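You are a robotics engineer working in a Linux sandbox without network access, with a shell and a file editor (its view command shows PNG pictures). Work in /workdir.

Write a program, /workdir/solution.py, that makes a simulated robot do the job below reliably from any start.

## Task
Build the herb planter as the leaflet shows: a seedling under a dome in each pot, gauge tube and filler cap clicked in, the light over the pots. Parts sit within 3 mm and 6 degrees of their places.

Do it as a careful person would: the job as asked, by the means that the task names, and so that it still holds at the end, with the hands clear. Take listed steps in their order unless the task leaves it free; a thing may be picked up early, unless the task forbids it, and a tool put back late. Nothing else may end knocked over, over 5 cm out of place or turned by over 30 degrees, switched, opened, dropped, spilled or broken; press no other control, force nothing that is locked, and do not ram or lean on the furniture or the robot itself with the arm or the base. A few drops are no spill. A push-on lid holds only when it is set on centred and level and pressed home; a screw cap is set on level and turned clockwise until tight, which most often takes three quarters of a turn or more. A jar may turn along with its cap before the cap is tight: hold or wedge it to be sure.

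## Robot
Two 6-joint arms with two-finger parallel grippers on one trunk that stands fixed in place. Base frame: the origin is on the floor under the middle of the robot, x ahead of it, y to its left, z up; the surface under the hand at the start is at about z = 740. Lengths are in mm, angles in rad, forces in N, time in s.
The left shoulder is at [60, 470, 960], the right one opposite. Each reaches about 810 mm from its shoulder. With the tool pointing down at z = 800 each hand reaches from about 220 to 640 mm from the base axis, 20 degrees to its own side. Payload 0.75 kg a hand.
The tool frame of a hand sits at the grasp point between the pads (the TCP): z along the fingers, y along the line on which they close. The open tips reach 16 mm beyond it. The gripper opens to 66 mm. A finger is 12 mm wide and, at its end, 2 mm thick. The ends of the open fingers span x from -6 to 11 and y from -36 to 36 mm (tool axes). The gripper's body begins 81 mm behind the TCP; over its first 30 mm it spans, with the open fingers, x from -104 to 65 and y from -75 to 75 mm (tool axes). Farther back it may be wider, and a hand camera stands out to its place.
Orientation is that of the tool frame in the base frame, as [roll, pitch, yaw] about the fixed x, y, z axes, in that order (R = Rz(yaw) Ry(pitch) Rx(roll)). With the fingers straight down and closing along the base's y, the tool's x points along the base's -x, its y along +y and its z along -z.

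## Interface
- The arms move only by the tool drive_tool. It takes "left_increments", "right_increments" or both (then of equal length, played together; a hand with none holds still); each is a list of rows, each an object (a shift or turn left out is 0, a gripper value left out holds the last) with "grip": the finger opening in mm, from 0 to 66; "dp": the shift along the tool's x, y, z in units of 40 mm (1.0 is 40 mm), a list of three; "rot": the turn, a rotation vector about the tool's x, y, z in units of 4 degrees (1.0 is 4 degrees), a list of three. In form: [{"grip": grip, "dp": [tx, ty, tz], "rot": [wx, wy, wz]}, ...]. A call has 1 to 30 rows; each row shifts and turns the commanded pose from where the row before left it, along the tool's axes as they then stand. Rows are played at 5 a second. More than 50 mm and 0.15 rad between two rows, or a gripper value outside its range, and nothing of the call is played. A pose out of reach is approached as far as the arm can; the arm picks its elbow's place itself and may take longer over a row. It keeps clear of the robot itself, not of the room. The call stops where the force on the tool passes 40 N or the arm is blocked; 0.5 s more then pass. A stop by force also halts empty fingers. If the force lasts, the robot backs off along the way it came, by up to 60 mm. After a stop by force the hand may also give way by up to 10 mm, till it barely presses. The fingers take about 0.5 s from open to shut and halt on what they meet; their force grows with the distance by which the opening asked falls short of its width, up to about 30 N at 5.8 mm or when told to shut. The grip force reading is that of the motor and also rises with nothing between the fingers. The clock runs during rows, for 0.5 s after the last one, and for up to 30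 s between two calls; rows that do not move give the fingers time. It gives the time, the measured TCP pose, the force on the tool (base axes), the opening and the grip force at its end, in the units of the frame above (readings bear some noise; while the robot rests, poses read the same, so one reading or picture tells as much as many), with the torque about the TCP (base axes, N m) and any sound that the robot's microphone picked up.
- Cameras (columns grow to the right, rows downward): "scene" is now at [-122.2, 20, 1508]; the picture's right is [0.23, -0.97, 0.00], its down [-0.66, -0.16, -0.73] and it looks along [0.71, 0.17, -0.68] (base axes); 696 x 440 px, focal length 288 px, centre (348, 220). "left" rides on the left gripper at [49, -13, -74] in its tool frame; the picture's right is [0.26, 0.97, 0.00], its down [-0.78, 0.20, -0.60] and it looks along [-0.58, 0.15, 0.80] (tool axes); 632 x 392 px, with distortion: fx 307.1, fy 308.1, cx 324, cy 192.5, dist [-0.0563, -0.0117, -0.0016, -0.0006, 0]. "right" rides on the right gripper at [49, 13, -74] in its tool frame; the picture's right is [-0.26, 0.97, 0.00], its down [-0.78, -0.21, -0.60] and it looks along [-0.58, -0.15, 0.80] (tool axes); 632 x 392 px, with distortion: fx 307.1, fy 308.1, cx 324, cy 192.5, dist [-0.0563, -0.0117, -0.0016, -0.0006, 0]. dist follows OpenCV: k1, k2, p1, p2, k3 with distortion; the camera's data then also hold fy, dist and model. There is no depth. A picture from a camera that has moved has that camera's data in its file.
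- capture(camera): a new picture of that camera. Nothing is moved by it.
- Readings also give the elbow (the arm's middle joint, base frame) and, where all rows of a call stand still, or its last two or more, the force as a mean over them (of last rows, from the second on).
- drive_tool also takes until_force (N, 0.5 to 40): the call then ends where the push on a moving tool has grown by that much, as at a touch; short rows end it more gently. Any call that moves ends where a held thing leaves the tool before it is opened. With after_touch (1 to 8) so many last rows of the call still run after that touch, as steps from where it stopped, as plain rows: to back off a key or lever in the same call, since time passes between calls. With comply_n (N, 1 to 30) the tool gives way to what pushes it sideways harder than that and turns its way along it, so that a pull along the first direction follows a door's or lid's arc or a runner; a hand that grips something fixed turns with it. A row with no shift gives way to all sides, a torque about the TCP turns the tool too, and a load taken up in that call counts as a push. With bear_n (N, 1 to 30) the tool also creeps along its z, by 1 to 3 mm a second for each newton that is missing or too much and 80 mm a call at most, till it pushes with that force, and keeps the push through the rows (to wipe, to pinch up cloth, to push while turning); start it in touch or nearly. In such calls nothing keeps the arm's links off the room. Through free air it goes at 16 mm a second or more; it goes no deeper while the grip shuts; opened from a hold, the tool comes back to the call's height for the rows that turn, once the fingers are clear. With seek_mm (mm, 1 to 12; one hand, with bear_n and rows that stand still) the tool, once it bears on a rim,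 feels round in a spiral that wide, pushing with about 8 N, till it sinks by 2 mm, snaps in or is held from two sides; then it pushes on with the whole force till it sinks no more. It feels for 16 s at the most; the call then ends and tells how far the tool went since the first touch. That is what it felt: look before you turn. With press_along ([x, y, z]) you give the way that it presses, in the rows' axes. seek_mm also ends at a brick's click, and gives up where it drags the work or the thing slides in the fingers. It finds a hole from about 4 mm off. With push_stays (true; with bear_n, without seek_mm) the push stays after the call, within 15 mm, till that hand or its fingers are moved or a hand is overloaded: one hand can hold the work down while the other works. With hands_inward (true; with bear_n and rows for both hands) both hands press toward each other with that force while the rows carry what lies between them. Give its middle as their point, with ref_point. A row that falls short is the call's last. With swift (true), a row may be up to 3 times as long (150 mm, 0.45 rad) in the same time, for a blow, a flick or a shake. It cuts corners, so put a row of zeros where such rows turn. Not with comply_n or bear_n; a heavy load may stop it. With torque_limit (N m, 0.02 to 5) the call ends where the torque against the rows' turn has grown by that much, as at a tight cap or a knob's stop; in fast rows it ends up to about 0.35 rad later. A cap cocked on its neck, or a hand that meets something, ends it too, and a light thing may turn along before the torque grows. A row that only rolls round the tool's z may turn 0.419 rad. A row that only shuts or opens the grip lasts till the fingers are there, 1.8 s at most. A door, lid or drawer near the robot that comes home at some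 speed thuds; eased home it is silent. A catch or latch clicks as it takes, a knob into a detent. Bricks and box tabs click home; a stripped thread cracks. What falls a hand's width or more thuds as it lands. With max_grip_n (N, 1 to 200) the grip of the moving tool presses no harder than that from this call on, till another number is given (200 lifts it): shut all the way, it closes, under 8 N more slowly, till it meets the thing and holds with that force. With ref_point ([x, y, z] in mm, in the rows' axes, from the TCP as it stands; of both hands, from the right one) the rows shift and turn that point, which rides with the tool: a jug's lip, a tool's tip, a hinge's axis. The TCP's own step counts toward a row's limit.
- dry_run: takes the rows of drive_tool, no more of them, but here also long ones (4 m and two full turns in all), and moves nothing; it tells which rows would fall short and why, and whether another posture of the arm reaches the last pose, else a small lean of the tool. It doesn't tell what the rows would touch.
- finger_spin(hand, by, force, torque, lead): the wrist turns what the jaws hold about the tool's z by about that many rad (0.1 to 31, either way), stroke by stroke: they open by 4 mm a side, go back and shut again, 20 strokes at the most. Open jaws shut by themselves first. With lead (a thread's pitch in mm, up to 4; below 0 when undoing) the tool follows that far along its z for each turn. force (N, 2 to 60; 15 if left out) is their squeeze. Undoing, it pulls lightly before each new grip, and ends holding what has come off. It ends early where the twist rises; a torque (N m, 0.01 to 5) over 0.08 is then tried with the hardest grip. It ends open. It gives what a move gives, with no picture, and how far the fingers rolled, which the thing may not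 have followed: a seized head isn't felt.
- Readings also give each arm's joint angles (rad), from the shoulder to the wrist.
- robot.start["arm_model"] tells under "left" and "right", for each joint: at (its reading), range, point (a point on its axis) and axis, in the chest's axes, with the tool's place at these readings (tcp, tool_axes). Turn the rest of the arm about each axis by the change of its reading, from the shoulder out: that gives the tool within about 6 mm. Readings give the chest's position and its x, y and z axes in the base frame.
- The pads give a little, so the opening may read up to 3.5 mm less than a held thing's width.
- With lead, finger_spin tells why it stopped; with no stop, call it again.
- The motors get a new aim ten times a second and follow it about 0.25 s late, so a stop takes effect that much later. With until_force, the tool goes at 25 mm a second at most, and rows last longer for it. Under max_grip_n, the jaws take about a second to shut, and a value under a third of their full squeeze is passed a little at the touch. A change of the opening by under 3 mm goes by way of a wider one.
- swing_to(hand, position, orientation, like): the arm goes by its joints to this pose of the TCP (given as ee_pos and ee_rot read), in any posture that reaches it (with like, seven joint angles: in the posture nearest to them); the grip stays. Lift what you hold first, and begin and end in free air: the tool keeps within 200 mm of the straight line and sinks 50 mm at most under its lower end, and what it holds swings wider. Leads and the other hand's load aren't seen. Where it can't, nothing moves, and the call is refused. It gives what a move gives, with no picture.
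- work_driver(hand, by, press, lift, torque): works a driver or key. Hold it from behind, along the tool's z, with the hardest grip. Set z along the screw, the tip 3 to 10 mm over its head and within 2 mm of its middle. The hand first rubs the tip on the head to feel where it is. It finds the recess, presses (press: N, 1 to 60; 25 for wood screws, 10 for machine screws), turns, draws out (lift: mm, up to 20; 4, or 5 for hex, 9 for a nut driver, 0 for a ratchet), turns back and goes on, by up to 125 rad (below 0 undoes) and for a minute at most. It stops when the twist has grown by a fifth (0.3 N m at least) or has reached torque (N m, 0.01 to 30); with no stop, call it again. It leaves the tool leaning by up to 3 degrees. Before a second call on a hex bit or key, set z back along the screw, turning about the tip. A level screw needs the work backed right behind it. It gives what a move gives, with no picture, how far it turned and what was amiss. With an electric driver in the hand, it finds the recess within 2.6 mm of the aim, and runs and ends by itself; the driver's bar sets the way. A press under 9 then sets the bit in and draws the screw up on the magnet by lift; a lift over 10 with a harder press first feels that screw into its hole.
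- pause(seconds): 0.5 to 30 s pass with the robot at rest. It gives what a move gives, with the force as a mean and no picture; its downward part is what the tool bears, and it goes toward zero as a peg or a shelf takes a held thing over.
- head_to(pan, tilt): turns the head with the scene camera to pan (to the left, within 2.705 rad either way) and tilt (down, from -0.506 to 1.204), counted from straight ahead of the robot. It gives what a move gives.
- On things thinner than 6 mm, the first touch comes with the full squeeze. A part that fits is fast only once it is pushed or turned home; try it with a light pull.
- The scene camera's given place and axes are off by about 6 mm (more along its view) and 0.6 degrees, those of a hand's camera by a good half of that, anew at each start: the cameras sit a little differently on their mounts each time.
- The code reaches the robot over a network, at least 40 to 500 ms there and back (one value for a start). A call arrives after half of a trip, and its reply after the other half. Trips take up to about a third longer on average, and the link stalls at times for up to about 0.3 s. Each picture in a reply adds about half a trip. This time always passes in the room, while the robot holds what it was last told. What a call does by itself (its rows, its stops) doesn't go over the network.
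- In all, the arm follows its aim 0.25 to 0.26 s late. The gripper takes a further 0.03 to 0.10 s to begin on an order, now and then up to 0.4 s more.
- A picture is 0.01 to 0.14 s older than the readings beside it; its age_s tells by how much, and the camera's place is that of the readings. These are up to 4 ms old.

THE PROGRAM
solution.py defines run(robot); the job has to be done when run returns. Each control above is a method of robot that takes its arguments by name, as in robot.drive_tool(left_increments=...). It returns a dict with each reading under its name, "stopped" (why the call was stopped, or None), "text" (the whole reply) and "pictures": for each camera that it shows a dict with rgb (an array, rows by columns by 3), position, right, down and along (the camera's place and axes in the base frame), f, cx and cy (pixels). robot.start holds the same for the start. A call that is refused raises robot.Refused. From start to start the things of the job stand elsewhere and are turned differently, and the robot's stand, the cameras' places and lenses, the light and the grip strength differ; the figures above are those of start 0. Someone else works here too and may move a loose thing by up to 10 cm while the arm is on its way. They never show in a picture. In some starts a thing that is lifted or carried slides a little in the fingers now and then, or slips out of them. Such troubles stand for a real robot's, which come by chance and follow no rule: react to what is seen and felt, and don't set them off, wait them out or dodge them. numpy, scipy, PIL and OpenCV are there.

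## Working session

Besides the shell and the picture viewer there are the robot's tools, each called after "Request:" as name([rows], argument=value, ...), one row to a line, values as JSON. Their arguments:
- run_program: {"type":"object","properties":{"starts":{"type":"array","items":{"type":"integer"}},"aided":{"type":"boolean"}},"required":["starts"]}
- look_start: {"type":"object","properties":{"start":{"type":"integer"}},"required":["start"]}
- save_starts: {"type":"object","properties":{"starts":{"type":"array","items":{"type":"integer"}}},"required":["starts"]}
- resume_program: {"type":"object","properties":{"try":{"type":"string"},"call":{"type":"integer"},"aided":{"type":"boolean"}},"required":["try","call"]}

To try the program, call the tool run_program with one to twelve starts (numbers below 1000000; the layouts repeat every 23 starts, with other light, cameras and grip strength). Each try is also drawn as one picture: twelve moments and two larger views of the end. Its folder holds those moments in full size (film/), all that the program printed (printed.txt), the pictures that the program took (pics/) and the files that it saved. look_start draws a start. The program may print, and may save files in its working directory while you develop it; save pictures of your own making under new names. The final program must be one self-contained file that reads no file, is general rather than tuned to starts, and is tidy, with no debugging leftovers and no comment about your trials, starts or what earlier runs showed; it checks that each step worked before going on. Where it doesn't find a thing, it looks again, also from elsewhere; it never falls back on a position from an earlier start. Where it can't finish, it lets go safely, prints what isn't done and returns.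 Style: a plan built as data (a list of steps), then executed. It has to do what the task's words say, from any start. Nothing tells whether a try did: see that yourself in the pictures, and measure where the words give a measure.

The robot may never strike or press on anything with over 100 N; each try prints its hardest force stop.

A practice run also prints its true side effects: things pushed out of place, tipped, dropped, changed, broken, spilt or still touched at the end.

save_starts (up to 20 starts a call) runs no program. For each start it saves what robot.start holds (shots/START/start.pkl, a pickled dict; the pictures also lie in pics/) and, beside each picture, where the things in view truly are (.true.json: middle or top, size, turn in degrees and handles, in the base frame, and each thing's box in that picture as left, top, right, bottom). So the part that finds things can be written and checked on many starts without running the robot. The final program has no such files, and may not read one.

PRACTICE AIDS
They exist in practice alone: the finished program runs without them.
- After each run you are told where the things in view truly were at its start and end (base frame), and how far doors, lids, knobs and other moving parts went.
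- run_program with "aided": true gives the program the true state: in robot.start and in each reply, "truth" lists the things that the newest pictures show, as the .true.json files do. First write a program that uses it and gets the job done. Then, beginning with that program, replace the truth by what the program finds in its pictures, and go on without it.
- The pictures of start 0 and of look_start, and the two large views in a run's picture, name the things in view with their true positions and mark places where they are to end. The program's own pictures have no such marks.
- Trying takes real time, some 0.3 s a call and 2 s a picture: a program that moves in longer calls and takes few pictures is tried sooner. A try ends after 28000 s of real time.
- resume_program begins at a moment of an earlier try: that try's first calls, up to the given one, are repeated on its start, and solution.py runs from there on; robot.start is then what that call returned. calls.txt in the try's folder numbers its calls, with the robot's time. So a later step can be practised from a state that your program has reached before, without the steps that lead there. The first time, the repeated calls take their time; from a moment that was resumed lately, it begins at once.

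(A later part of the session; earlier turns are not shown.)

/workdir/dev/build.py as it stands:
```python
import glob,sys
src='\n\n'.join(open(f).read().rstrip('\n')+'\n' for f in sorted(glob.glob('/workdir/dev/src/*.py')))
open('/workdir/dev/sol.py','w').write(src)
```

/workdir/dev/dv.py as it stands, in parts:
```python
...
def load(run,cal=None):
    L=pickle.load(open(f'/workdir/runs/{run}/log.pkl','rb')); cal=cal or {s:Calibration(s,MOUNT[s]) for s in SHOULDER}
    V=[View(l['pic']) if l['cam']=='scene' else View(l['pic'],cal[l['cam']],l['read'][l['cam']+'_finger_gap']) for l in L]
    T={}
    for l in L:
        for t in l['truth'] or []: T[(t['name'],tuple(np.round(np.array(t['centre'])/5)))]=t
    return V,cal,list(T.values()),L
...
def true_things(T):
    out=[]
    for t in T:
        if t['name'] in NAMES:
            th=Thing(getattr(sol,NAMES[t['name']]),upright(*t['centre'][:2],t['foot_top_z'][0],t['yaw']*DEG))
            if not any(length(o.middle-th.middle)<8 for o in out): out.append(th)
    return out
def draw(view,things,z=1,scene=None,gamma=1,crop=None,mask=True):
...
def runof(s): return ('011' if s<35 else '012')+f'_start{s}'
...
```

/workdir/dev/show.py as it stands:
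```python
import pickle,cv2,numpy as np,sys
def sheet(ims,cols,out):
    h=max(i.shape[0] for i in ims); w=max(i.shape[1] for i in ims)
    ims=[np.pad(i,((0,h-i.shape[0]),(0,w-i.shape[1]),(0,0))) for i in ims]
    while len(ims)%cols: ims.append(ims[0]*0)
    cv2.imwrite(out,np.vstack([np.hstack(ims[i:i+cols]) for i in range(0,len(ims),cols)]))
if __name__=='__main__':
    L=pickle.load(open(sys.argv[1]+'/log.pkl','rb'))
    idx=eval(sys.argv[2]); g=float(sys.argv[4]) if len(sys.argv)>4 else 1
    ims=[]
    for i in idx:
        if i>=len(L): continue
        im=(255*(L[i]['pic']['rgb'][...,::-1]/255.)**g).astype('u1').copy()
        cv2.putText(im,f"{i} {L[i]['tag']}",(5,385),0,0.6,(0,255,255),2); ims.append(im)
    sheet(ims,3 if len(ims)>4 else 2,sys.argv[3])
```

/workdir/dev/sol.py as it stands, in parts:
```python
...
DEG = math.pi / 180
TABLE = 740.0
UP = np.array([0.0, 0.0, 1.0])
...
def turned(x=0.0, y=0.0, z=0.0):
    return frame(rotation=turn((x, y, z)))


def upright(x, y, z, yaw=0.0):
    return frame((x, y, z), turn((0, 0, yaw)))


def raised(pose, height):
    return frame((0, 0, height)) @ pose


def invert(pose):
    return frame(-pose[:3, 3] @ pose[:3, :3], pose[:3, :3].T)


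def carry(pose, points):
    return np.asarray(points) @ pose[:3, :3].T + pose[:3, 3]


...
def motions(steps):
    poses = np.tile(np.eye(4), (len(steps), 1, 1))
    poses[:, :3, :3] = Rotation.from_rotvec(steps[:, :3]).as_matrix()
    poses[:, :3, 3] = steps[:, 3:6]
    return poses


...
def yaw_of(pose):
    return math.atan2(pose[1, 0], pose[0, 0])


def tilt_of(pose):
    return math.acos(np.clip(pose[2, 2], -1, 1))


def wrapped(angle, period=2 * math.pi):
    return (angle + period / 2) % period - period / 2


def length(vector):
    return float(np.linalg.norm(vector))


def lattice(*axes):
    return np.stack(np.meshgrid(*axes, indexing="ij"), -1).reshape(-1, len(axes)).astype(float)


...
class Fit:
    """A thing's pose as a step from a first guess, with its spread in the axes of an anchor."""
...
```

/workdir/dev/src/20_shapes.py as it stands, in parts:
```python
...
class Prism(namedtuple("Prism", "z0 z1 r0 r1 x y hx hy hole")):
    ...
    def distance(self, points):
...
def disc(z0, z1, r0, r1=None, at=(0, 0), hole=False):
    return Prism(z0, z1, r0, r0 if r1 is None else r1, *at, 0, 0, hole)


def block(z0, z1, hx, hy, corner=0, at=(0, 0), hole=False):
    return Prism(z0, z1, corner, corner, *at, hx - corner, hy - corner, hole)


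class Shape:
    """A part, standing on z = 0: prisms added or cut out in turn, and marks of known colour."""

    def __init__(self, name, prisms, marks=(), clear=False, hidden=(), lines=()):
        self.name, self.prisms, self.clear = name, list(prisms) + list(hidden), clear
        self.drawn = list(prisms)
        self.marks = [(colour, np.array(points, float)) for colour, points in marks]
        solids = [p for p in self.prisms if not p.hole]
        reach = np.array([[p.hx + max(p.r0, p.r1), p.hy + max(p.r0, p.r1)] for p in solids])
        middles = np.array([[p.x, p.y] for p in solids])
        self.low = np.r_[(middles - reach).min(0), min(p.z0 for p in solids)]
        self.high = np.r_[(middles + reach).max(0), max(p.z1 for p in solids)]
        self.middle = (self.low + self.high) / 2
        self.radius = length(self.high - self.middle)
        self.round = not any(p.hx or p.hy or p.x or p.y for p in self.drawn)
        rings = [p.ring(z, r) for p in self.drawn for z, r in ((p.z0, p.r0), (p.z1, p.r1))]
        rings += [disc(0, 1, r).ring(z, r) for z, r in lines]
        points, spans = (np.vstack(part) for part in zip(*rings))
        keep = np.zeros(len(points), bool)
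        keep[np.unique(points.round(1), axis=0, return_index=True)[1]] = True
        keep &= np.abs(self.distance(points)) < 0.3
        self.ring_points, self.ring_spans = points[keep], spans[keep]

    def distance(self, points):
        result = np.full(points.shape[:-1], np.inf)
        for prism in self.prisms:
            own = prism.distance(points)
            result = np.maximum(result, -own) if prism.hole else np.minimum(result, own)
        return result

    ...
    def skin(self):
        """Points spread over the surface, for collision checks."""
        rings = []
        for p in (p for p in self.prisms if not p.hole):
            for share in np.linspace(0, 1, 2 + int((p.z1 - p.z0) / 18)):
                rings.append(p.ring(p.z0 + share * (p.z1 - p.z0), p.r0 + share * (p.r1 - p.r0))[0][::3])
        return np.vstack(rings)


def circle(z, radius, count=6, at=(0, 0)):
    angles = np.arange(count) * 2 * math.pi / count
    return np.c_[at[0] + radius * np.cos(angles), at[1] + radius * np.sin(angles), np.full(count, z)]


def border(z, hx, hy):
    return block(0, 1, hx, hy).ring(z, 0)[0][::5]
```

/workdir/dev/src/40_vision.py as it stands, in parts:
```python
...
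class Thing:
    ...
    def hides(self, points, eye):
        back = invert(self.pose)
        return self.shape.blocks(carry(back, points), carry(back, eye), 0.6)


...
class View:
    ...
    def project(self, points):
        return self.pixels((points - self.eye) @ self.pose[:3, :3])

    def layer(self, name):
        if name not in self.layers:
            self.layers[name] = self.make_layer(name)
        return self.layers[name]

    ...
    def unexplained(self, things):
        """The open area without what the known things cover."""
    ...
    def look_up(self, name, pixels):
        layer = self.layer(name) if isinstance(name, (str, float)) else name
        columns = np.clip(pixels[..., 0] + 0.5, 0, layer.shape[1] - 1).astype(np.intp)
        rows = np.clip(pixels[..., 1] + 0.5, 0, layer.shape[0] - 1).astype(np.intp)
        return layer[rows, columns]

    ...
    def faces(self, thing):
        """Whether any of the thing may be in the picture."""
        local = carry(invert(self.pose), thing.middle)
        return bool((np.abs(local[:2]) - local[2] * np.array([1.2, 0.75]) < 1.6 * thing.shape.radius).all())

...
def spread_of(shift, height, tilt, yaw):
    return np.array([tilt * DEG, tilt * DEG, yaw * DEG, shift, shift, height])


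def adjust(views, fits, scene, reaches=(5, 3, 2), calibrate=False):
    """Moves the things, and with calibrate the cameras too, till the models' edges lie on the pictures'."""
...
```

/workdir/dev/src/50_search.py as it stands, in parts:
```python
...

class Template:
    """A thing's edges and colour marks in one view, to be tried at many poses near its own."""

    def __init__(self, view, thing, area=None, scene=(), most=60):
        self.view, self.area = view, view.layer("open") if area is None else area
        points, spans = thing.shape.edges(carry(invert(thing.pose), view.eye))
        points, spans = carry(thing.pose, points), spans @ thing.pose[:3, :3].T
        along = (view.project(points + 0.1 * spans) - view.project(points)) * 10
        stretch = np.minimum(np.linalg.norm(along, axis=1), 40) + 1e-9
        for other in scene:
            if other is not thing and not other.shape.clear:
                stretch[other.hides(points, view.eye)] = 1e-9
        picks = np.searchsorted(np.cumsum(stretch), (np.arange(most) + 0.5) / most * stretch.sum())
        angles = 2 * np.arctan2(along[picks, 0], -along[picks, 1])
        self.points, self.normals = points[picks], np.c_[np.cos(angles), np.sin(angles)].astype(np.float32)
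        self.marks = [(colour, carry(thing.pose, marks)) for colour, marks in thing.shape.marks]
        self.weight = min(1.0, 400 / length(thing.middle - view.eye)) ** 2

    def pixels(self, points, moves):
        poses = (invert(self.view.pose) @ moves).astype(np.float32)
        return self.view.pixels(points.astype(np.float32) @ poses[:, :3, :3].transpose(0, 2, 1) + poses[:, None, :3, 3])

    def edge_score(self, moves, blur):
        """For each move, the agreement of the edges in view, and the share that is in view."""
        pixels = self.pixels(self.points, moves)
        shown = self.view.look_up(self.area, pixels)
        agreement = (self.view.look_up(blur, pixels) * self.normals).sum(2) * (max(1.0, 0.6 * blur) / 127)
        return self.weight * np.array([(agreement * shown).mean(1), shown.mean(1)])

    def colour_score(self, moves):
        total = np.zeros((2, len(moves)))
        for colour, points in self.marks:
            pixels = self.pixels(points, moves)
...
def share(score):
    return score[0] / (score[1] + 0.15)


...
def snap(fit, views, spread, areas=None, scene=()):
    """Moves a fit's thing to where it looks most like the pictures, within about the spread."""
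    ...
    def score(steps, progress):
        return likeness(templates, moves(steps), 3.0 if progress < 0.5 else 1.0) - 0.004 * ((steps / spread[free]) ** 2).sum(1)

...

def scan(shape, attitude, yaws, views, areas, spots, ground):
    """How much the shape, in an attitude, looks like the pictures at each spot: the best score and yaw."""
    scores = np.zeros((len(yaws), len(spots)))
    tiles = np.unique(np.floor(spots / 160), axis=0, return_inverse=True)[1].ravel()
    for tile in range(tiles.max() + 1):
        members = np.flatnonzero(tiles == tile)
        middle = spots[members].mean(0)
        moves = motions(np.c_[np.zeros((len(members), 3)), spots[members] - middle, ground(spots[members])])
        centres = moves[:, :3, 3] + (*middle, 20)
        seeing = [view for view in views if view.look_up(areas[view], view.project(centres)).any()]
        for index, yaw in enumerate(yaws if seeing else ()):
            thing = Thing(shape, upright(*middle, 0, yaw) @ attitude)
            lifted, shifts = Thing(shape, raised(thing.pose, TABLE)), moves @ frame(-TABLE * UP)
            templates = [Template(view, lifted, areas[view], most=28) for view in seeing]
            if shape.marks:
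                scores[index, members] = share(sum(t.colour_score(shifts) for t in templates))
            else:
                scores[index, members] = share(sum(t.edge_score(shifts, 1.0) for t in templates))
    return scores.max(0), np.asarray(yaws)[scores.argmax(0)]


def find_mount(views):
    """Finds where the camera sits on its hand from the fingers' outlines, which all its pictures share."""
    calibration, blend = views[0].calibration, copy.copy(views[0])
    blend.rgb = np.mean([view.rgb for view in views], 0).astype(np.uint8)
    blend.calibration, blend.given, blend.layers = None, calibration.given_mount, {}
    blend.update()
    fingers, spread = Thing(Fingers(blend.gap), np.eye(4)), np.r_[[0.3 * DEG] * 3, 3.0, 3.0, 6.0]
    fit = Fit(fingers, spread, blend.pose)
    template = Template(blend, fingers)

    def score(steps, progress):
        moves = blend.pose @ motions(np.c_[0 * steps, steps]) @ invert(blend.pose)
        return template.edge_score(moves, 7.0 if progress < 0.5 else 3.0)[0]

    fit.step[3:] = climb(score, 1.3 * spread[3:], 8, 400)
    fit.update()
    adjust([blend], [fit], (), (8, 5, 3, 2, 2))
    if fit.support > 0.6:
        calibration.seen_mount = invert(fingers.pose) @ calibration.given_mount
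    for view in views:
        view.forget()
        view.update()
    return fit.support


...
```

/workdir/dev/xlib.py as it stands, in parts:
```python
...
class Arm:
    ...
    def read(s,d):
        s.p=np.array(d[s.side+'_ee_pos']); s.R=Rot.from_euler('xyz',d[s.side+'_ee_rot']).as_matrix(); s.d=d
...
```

```bash
cd /workdir/dev; python - <<'E'
s=open('src/20_shapes.py').read()
s=s.replace('''    def __init__(self, name, prisms, marks=(), clear=False, hidden=(), lines=()):
        self.name, self.prisms, self.clear = name, list(prisms) + list(hidden), clear
        self.drawn = list(prisms)
''','''    def __init__(self, name, prisms, marks, grain=3.0, period=360, clear=False, hidden=(), lines=()):
        self.name, self.drawn, self.prisms = name, list(prisms), list(prisms) + list(hidden)
        self.grain, self.period, self.clear = grain, period * DEG, clear
''')
s=s.replace('''        return np.vstack(rings)

''','''        return np.vstack(rings)

    @functools.cached_property
    def stances(self):
        """The attitudes in which the shape can rest on a table, standing first."""
        angles = np.arange(0, 361) * 0.5 * DEG
        ways = np.array([np.sin(angles), 0 * angles, -np.cos(angles)])
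        depths = (self.skin @ ways).max(0)
        heights = depths - self.skin.mean(0) @ ways
        resting = np.flatnonzero(heights == ndimage.minimum_filter1d(heights, 25, mode="mirror"))
        return [raised(turned(y=angles[i]), depths[i]) for i in resting]

''')
open('src/20_shapes.py','w').write(s)
open('src/25_parts.py','w').write('''# ---------------------------------------------------------------- the parts

HOLES = [(x, -22.0) for x in (-108.0, -36.0, 36.0, 108.0)]
GAUGE, FILLER, SOCKET = (112.0, 38.0), (-112.0, 38.0), (0.0, 40.0)
PLATE = 14.0

TROUGH = Shape(
    "trough",
    [block(0, 60, 149.9, 63.9, 8), block(4.3, 60, 147.1, 61.1, 5.2, hole=True),
     disc(4.3, 42.5, 12.3, at=GAUGE), disc(4.3, 42.5, 9.4, at=GAUGE, hole=True)],
    [("green", np.r_[border(8, 140, 54), border(54, 145, 59)])], grain=18)
DECK = Shape(
    "deck",
    [block(9.5, PLATE, 150, 64, 9), *(disc(9.5, PLATE, 21.25, at=at, hole=True) for at in HOLES),
     disc(PLATE, 20.1, 12.8, at=GAUGE), disc(9.5, 20.1, 9.4, at=GAUGE, hole=True),
     disc(PLATE, 20.1, 16.3, at=FILLER), disc(9.5, 20.1, 12.85, at=FILLER, hole=True),
     block(PLATE, 38.5, 12.7, 12.7, at=SOCKET), block(PLATE, 38.5, 8.35, 8.35, at=SOCKET, hole=True)],
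    [("white", np.r_[lattice(np.linspace(-140, 140, 9), (-54, 10), [PLATE]), lattice((-70, -40, 40, 70), (36, 54), [PLATE])]),
     ("not white", np.vstack([circle(PLATE - 2, 9, 3, at) for at in HOLES]))], grain=13)
POT = Shape(
    "pot",
    [disc(0, 42.7, 15.2, 20.9), disc(42.7, 53, 24.7), disc(2, 46, 13.5, 18.8, hole=True), disc(46, 53, 21.85, hole=True)],
    [("dark", np.r_[circle(8, 12), circle(30, 15), circle(48, 20)])], grain=4)
SEEDLING = Shape(
    "seedling", [disc(0, 56.3, 13.4, 16.2)],
    [("dark", np.r_[circle(6, 9), circle(25, 11)]), ("green", circle(67, 4))], grain=4, hidden=[disc(64, 71, 9)])
DOME = Shape(
    "dome", [disc(0, 30.1, 20.8, 21.4), disc(30.1, 42.7, 21.4, 9.65)], [("pale", circle(20, 12))], clear=True)
TUBE = Shape(
    "gauge tube", [disc(0, 7.6, 8.9), disc(7.6, 10.1, 11.95), disc(10.1, 59.2, 8.5)],
    [("pale", np.r_[circle(9, 8, 4), circle(57, 3, 3)])], clear=True,
    lines=[(z + side, 8.55) for z in (28.6, 40.6, 52.6) for side in (-0.5, 0.5)])
CAP = Shape("filler cap", [disc(0, 8, 12.2), disc(8, 18.3, 17.2)], [("orange", np.r_[circle(15, 13), circle(15, 4, 3)])])
FLOAT = Shape(
    "float", [disc(0, 23.3, 8.65), disc(23.3, 88.3, 2.75)],
    [("red", lattice([0], [0], np.linspace(44, 84, 6))), ("pale", circle(10, 4, 4))])
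POST = Shape("post", [block(0, 130, 8, 8)], [("pale", lattice([0], [0], np.linspace(10, 125, 8)))], grain=4, period=90)
LAMP = Shape(
    "lamp",
    [block(0, 26.5, 12.8, 12.8), block(3, 13.1, 8.9, 17.3, at=(0, -30)), block(0, 13, 109.8, 14.75, at=(0, -62))],
    [("white", np.r_[lattice(np.linspace(-100, 100, 9), [-62], [13]), lattice([0], (-40, -26), [13]), circle(26, 6, 4)]),
     ("not white", lattice((-90, -50, 50, 90), (-90, -32), [0]))], grain=10)
TRAY = Shape(
    "tray", [block(0, 11.8, 161.8, 128.5, 12.4), block(4, 11.8, 159.8, 126.5, 10.4, hole=True)],
    [("not blue", border(8, 148, 115)), ("blue", border(0, 176, 143))], grain=18, period=180)
LEAFLET = Shape(
    "leaflet", [block(0, 301, 0.4, 210.8)],
    [("pale", np.r_[lattice([0], np.linspace(-195, 195, 7), (15, 150)), lattice([0], np.linspace(20, -195, 6), [280])]),
     ("blue", np.r_[lattice([0], (-230, 230), (15, 50, 90)), lattice([-20], np.linspace(-195, 195, 6), [-14])])],
    grain=20, hidden=[block(0, 296, 25, 205, at=(25, 0))])
LEAFLET.stances = [raised(turned(y=30 * DEG), 4.7)]
''')
s=open('src/50_search.py').read()
a=s.index('def scan('); b=s.index('def find_mount')
s=s[:a]+'''def scan(shape, stance, views, areas, spots, count):
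    """The poses, in one stance and at one of the spots each, where the shape looks most like the pictures."""
    standing = abs(stance[2, 2]) > 0.99
    period = shape.period if standing else 2 * math.pi
    yaws = np.arange(0, 0.1 if standing and shape.round else period, 1.4 * shape.grain / shape.radius)
    scores = np.zeros((len(yaws), len(spots)))
    tiles = np.unique(np.floor(spots[:, :2] / (50 * shape.grain)), axis=0, return_inverse=True)[1].ravel()
    for members in (np.flatnonzero(tiles == tile) for tile in range(tiles.max() + 1)):
        middle = spots[members].mean(0)
        moves = motions(np.c_[np.zeros((len(members), 3)), spots[members] - middle])
        seeing = [view for view in views if view.look_up(areas[view], view.project(spots[members] + 20 * UP)).any()]
        for index, yaw in enumerate(yaws if seeing else ()):
            templates = [Template(view, Thing(shape, upright(*middle, yaw) @ stance), areas[view], most=36) for view in seeing]
            colour = share(sum(template.colour_score(moves) for template in templates))
            likely = colour > 0.5
            if likely.any():
                edges = sum(template.edge_score(moves[likely], 1.0 if shape.grain < 5 else 3.0) for template in templates)
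                scores[index, members[likely]] = colour[likely] + share(edges)
    best, poses = scores.max(0), []
    while len(poses) < count and best.max() > 0:
        index = best.argmax()
        poses.append(upright(*spots[index], yaws[scores[:, index].argmax()]) @ stance)
        best[np.linalg.norm(spots - spots[index], axis=1) < 4 * shape.grain] = 0
    return poses


'''+s[b:]
a=s.index('class Template'); b=s.index('    def pixels(self, points, moves)')
s=s[:a]+'''class Template:
    """A thing's edges and colour marks in one view, to be tried at many poses near its own."""

    def __init__(self, view, thing, area=None, scene=(), most=60):
        self.view, self.shape, self.pose = view, thing.shape, thing.pose
        self.area, self.most = view.layer("open") if area is None else area, most
        self.others = [other for other in scene if other is not thing and not other.shape.clear]
        self.marks = [(colour, carry(thing.pose, marks)) for colour, marks in thing.shape.marks]
        self.weight = min(1.0, 400 / length(thing.middle - view.eye)) ** 2 if view.calibration else 0.3

    @functools.cached_property
    def edges(self):
        """Points spread evenly over the edges in the picture, and twice the angle of each one's normal."""
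        view = self.view
        points, spans = self.shape.edges(carry(invert(self.pose), view.eye))
        points, spans = carry(self.pose, points), spans @ self.pose[:3, :3].T
        along = (view.project(points + 0.1 * spans) - view.project(points)) * 10
        stretch = np.minimum(np.linalg.norm(along, axis=1), 40) + 1e-9
        for other in self.others:
            stretch[other.hides(points, view.eye)] = 1e-9
        picks = np.searchsorted(np.cumsum(stretch), (np.arange(self.most) + 0.5) / self.most * stretch.sum())
        angles = 2 * np.arctan2(along[picks, 0], -along[picks, 1])
        return points[picks], np.c_[np.cos(angles), np.sin(angles)].astype(np.float32)

'''+s[b:]
s=s.replace('''        pixels = self.pixels(self.points, moves)
        shown = self.view.look_up(self.area, pixels)
        agreement = (self.view.look_up(blur, pixels) * self.normals).sum(2)''','''        points, normals = self.edges
        pixels = self.pixels(points, moves)
        shown = self.view.look_up(self.area, pixels)
        agreement = (self.view.look_up(blur, pixels) * normals).sum(2)''')
s=s.replace("return score[0] / (score[1] + 0.15)","return score[0] / (score[1] + 0.06)")
open('src/50_search.py','w').write(s)
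open('src/60_world.py','w').write('''# ---------------------------------------------------------------- the things on the table

class World:
    """The things found so far, and where the table's top is."""

    REGION = np.array([(200.0, -680.0), (860.0, 760.0)])

    def __init__(self):
        self.things = []

    def all(self, *shapes):
        return [thing for thing in self.things if thing.shape in shapes]

    def first(self, shape):
        return next(iter(self.all(shape)), None)

    def ground(self, spots):
        """The spots, each at the height of the table or of a tray's floor."""
        spots = np.c_[spots[:, :2], np.full(len(spots), TABLE)]
        for tray in self.all(TRAY):
            spots[(np.abs(carry(invert(tray.pose), spots)[:, :2]) < tray.shape.high[:2]).all(1), 2] += 4.0
        return spots

    def overlaps(self, thing):
        inner = carry(thing.pose, thing.shape.middle + 0.75 * (thing.shape.skin - thing.shape.middle))
        return any(other.distance(inner).min() < 0 or length(other.middle - thing.middle) < 25 for other in self.things
                   if other is not thing and (other.shape is TRAY) == (thing.shape is TRAY))

    def search(self, shape, views, count=1, stances=1, region=REGION):
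        """Adds up to count more things of one shape that the views show, and gives them."""
        spots = self.ground(lattice(*(np.arange(low, high, shape.grain) for low, high in region.T)))
        solid = [thing for thing in self.things if thing.shape is not TRAY or shape is TRAY]
        areas = {view: view.unexplained(solid) for view in views}
        rated = []
        for stance in shape.stances[:stances]:
            for pose in scan(shape, stance, views, areas, spots, count + 3):
                fit = Fit(Thing(shape, pose), resting(shape, 2 * shape.grain))
                reach = 0.7 * shape.grain
                snap(fit, views, np.array([0, 0, reach / shape.radius, reach, reach, 0]), areas)
                adjust(views, [fit], self.things, (4, 3, 2))
                templates = [Template(view, fit.thing, areas[view]) for view in views if view.faces(fit.thing)]
                rating = (share(sum(t.colour_score(np.eye(4)[None]) for t in templates))[0], share(sum(t.edge_score(np.eye(4)[None], 1.0) for t in templates))[0], fit.support, fit.seen)
                rated.append((rating, fit.thing))
        found = []
        self.rated = []
        for rating, thing in sorted(rated, key=lambda pair: -sum(pair[0][:2])):
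            if not self.overlaps(thing):
                self.rated.append(rating)
                if len(found) < count:
                    found.append(thing)
                    self.things.append(thing)
        return found


def resting(shape, shift):
    """How far a thing at rest may be from a guess at its pose."""
    height, tilt = (3.0, 2.0) if shape in (DECK, LAMP, LEAFLET) else (0.3, 0.1)
    return spread_of(shift, height, tilt, shift / shape.radius / DEG)
''')
s=open('src/25_parts.py').read()
s=s.replace("block(0, 11.8, 161.8, 128.5, 12.4)","block(0, 11.8, 161.8, 128.5, 12.4)")
s+="DECK.stances = TROUGH.stances = LAMP.stances = TRAY.stances = [np.eye(4)]\n"
open('src/25_parts.py','w').write(s)
E
cat > t19.py <<'E'
from dv import *
for sh in (POT,SEEDLING,DOME,TUBE,CAP,FLOAT,POST): print(sh.name,[(round(tilt_of(s)/DEG,1),round(s[2,3],1)) for s in sh.stances])
for s in range(23+int(sys.argv[1]),46,2):
    V,cal,T,L=load(runof(s)); S=true_things(T); W=World(); t0=time.time(); out=[]
    for sh,n in ((TROUGH,1),(LEAFLET,1),(TRAY,2),(DECK,1),(LAMP,1)):
        f=W.search(sh,V[:1],n); e=''
        tr=[t for t in S if t.shape is sh]
        if tr and f: e='err %.0f %.0f'%(length(f[0].pose[:2,3]-tr[0].pose[:2,3]),wrapped(yaw_of(f[0].pose)-yaw_of(tr[0].pose))/DEG)
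        out.append(f'{sh.name} '+' | '.join('%.2f %.2f %.2f'%r[:3] for r in W.rated[:n+1])+' '+e)
    print(s,'%.1fs'%(time.time()-t0),' ;; '.join(out),flush=True)
    cv2.imwrite(f'/tmp/sc{s}.png',draw(V[0],W.things,1)[60:330,90:640])
E
python t19.py 0 > /tmp/o0 & sleep 1; python t19.py 1 > /tmp/o1; wait; head -7 /tmp/o0; sort -n /tmp/o0 /tmp/o1 | tail -23
```

```text
pot [(0.0, np.float64(0.0)), (77.5, np.float64(14.8)), (180.0, np.float64(53.0))]
seedling [(0.0, np.float64(0.0)), (87.0, np.float64(13.3)), (180.0, np.float64(71.0))]
dome [(0.0, np.float64(0.0)), (89.0, np.float64(20.8)), (133.0, np.float64(36.2)), (180.0, np.float64(42.7))]
gauge tube [(0.0, np.float64(0.0)), (94.0, np.float64(12.6)), (180.0, np.float64(59.2))]
filler cap [(0.0, np.float64(0.0)), (58.0, np.float64(10.3)), (90.0, np.float64(17.2)), (180.0, np.float64(18.3))]
float [(0.0, np.float64(0.0)), (95.0, np.float64(10.6))]
post [(0.0, np.float64(0.0)), (90.0, np.float64(8.0)), (180.0, np.float64(130.0))]
23 4.2s trough 0.80 0.53 0.87 err 21 -0 ;; leaflet 0.83 0.71 0.99 | 0.44 0.74 0.95  ;; tray 0.73 0.59 0.78 | 0.73 0.51 0.84  ;; deck 0.83 0.65 0.91 err 20 -0 ;; lamp 0.81 0.56 0.97 
24 5.1s trough 0.81 0.55 0.96 | 0.64 0.39 0.71 err 3 -1 ;; leaflet 0.60 0.65 0.86 | 0.59 0.64 0.95  ;; tray 0.65 0.45 0.79 | 0.55 0.50 0.79 | 0.55 0.43 0.75  ;; deck 0.83 0.63 0.94 err 5 -1 ;; lamp 0.83 0.49 0.91 | 0.58 0.36 0.63 
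25 4.5s trough 0.83 0.57 0.83 err 7 -1 ;; leaflet 0.78 0.74 1.00 | 0.49 0.32 0.59  ;; tray 0.80 0.65 0.90 | 0.73 0.54 0.81 | 0.55 0.44 0.70  ;; deck 0.83 0.67 0.89 err 6 1 ;; lamp 0.81 0.55 0.96 
26 4.1s trough 0.81 0.58 0.85 err 1 -1 ;; leaflet 0.78 0.71 0.97 | 0.42 0.72 0.98  ;; tray 0.75 0.62 0.76 | 0.71 0.55 0.72 | 0.50 0.32 0.54  ;; deck 0.83 0.65 0.89 err 2 0 ;; lamp 0.83 0.52 0.93 
27 4.7s trough 0.81 0.54 0.87 err 6 -1 ;; leaflet 0.81 0.71 1.00 | 0.47 0.31 0.53  ;; tray 0.81 0.54 0.89 | 0.67 0.34 0.51 | 0.54 0.39 0.67  ;; deck 0.83 0.66 0.92 err 4 -0 ;; lamp 0.78 0.55 0.95 
28 4.8s trough 0.80 0.57 0.91 err 12 1 ;; leaflet 0.82 0.68 1.00 | 0.60 0.40 0.74  ;; tray 0.81 0.63 0.89 | 0.66 0.34 0.75 | 0.56 0.42 0.74  ;; deck 0.83 0.60 0.92 err 16 1 ;; lamp 0.79 0.49 0.94 
29 4.7s trough 0.80 0.59 0.86 err 8 1 ;; leaflet 0.78 0.71 0.98 | 0.48 0.56 0.79  ;; tray 0.70 0.60 0.87 | 0.70 0.58 0.75  ;; deck 0.83 0.66 0.90 err 7 -1 ;; lamp 0.80 0.53 0.94 
30 3.9s trough 0.80 0.58 0.80 err 7 180 ;; leaflet 0.77 0.73 1.00 | 0.40 0.38 0.59  ;; tray 0.74 0.58 0.75 | 0.74 0.54 0.69  ;; deck 0.83 0.64 0.89 | 0.64 0.14 0.59 err 11 1 ;; lamp 0.79 0.52 0.94 
31 4.9s trough 0.81 0.59 0.79 err 11 -0 ;; leaflet 0.83 0.71 1.00  ;; tray 0.73 0.61 0.83 | 0.68 0.58 0.79 | 0.52 0.40 0.62  ;; deck 0.83 0.65 0.90 | 0.65 0.13 0.54 err 15 -0 ;; lamp 0.77 0.53 0.95 
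32 5.2s trough 0.81 0.56 0.79 err 17 -1 ;; leaflet 0.81 0.72 1.00 | 0.56 0.50 0.73  ;; tray 0.69 0.56 0.83 | 0.66 0.44 0.72 | 0.53 0.44 0.50  ;; deck 0.83 0.63 0.91 err 22 -1 ;; lamp 0.82 0.54 0.96 
33 4.1s trough 0.82 0.55 0.83 err 6 1 ;; leaflet 0.73 0.67 0.97 | 0.39 0.58 0.56  ;; tray 0.75 0.55 0.88 | 0.70 0.40 0.53 | 0.55 0.19 0.71  ;; deck 0.83 0.64 0.90 err 4 0 ;; lamp 0.81 0.51 0.98 
34 4.3s trough 0.81 0.59 0.87 err 12 -0 ;; leaflet 0.71 0.72 1.00 | 0.59 0.48 0.79  ;; tray 0.76 0.66 0.88 | 0.65 0.42 0.75 | 0.53 0.44 0.65  ;; deck 0.83 0.61 0.93 | 0.49 0.27 0.60 err 12 0 ;; lamp 0.77 0.53 0.97 
35 3.9s trough 0.76 0.60 0.79 err 13 -1 ;; leaflet 0.81 0.73 1.00  ;; tray 0.82 0.58 0.93 | 0.76 0.59 0.82 | 0.56 0.46 0.66  ;; deck 0.83 0.64 0.91 err 10 0 ;; lamp 0.79 0.49 0.95 
36 4.5s trough 0.82 0.54 0.85 | 0.65 0.39 0.56 err 12 -1 ;; leaflet 0.83 0.68 0.96 | 0.53 0.26 0.64  ;; tray 0.73 0.60 0.91 | 0.66 0.44 0.77 | 0.53 0.45 0.61  ;; deck 0.83 0.60 0.92 | 0.47 0.30 0.60 err 23 -1 ;; lamp 0.81 0.46 0.97 
37 5.2s trough 0.81 0.54 0.84 err 13 0 ;; leaflet 0.79 0.72 1.00 | 0.51 0.45 0.67  ;; tray 0.72 0.59 0.86 | 0.73 0.51 0.84 | 0.51 0.46 0.62  ;; deck 0.83 0.61 0.91 | 0.52 0.09 0.48 err 17 0 ;; lamp 0.82 0.53 0.95 
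38 4.8s trough 0.81 0.57 0.86 err 5 -180 ;; leaflet 0.80 0.66 1.00 | 0.47 0.51 0.68  ;; tray 0.78 0.58 0.91 | 0.53 0.51 0.67 | 0.65 0.38 0.79  ;; deck 0.83 0.62 0.94 err 7 0 ;; lamp 0.80 0.55 0.81 
39 5.5s trough 0.81 0.58 0.83 err 10 -0 ;; leaflet 0.77 0.72 1.00 | 0.52 0.55 0.83  ;; tray 0.73 0.53 0.87 | 0.57 0.46 0.72 | 0.63 0.39 0.71  ;; deck 0.83 0.57 0.94 err 21 -1 ;; lamp 0.80 0.54 0.97 
40 4.3s trough 0.82 0.54 0.82 err 16 179 ;; leaflet 0.79 0.71 1.00  ;; tray 0.77 0.54 0.78 | 0.70 0.50 0.83 | 0.50 0.31 0.46  ;; deck 0.83 0.64 0.89 err 20 -1 ;; lamp 0.80 0.49 0.97 
41 4.5s trough 0.80 0.55 0.85 err 2 -180 ;; leaflet 0.79 0.69 1.00  ;; tray 0.81 0.57 0.75 | 0.64 0.39 0.76  ;; deck 0.83 0.67 0.91 err 8 1 ;; lamp 0.80 0.54 0.91 
42 4.4s trough 0.83 0.52 0.89 err 22 -178 ;; leaflet 0.74 0.62 0.89  ;; tray 0.71 0.58 0.88 | 0.72 0.57 0.75 | 0.48 0.45 0.67  ;; deck 0.83 0.63 0.91 | 0.47 0.33 0.76 err 24 1 ;; lamp 0.81 0.48 0.88 
43 4.3s trough 0.81 0.58 0.82 err 8 180 ;; leaflet 0.82 0.70 1.00  ;; tray 0.74 0.57 0.80 | 0.70 0.42 0.64 | 0.53 0.46 0.59  ;; deck 0.81 0.66 0.91 | 0.51 0.14 0.48 err 10 0 ;; lamp 0.81 0.52 0.96 
44 4.4s trough 0.80 0.54 0.69 err 10 -1 ;; leaflet 0.72 0.57 0.91 | 0.50 0.29 0.46  ;; tray 0.73 0.56 0.59 | 0.71 0.55 0.73 | 0.60 0.44 0.87  ;; deck 0.83 0.69 0.92 err 12 -1 ;; lamp 0.82 0.53 0.90 
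45 4.4s trough 0.82 0.58 0.85 err 3 0 ;; leaflet 0.78 0.72 1.00 | 0.73 0.22 0.33  ;; tray 0.75 0.56 0.89 | 0.65 0.48 0.72 | 0.56 0.36 0.50  ;; deck 0.83 0.61 0.91 err 5 -0 ;; lamp 0.82 0.57 0.98 
```

```bash
cd /workdir/dev; python -c "
from show import *
sheet([cv2.imread(f'/tmp/sc{s}.png') for s in (24,27,28,33,34,38,39,41,42,43,44,45)],3,'/tmp/a.png')"
```

```text
(no output)
```

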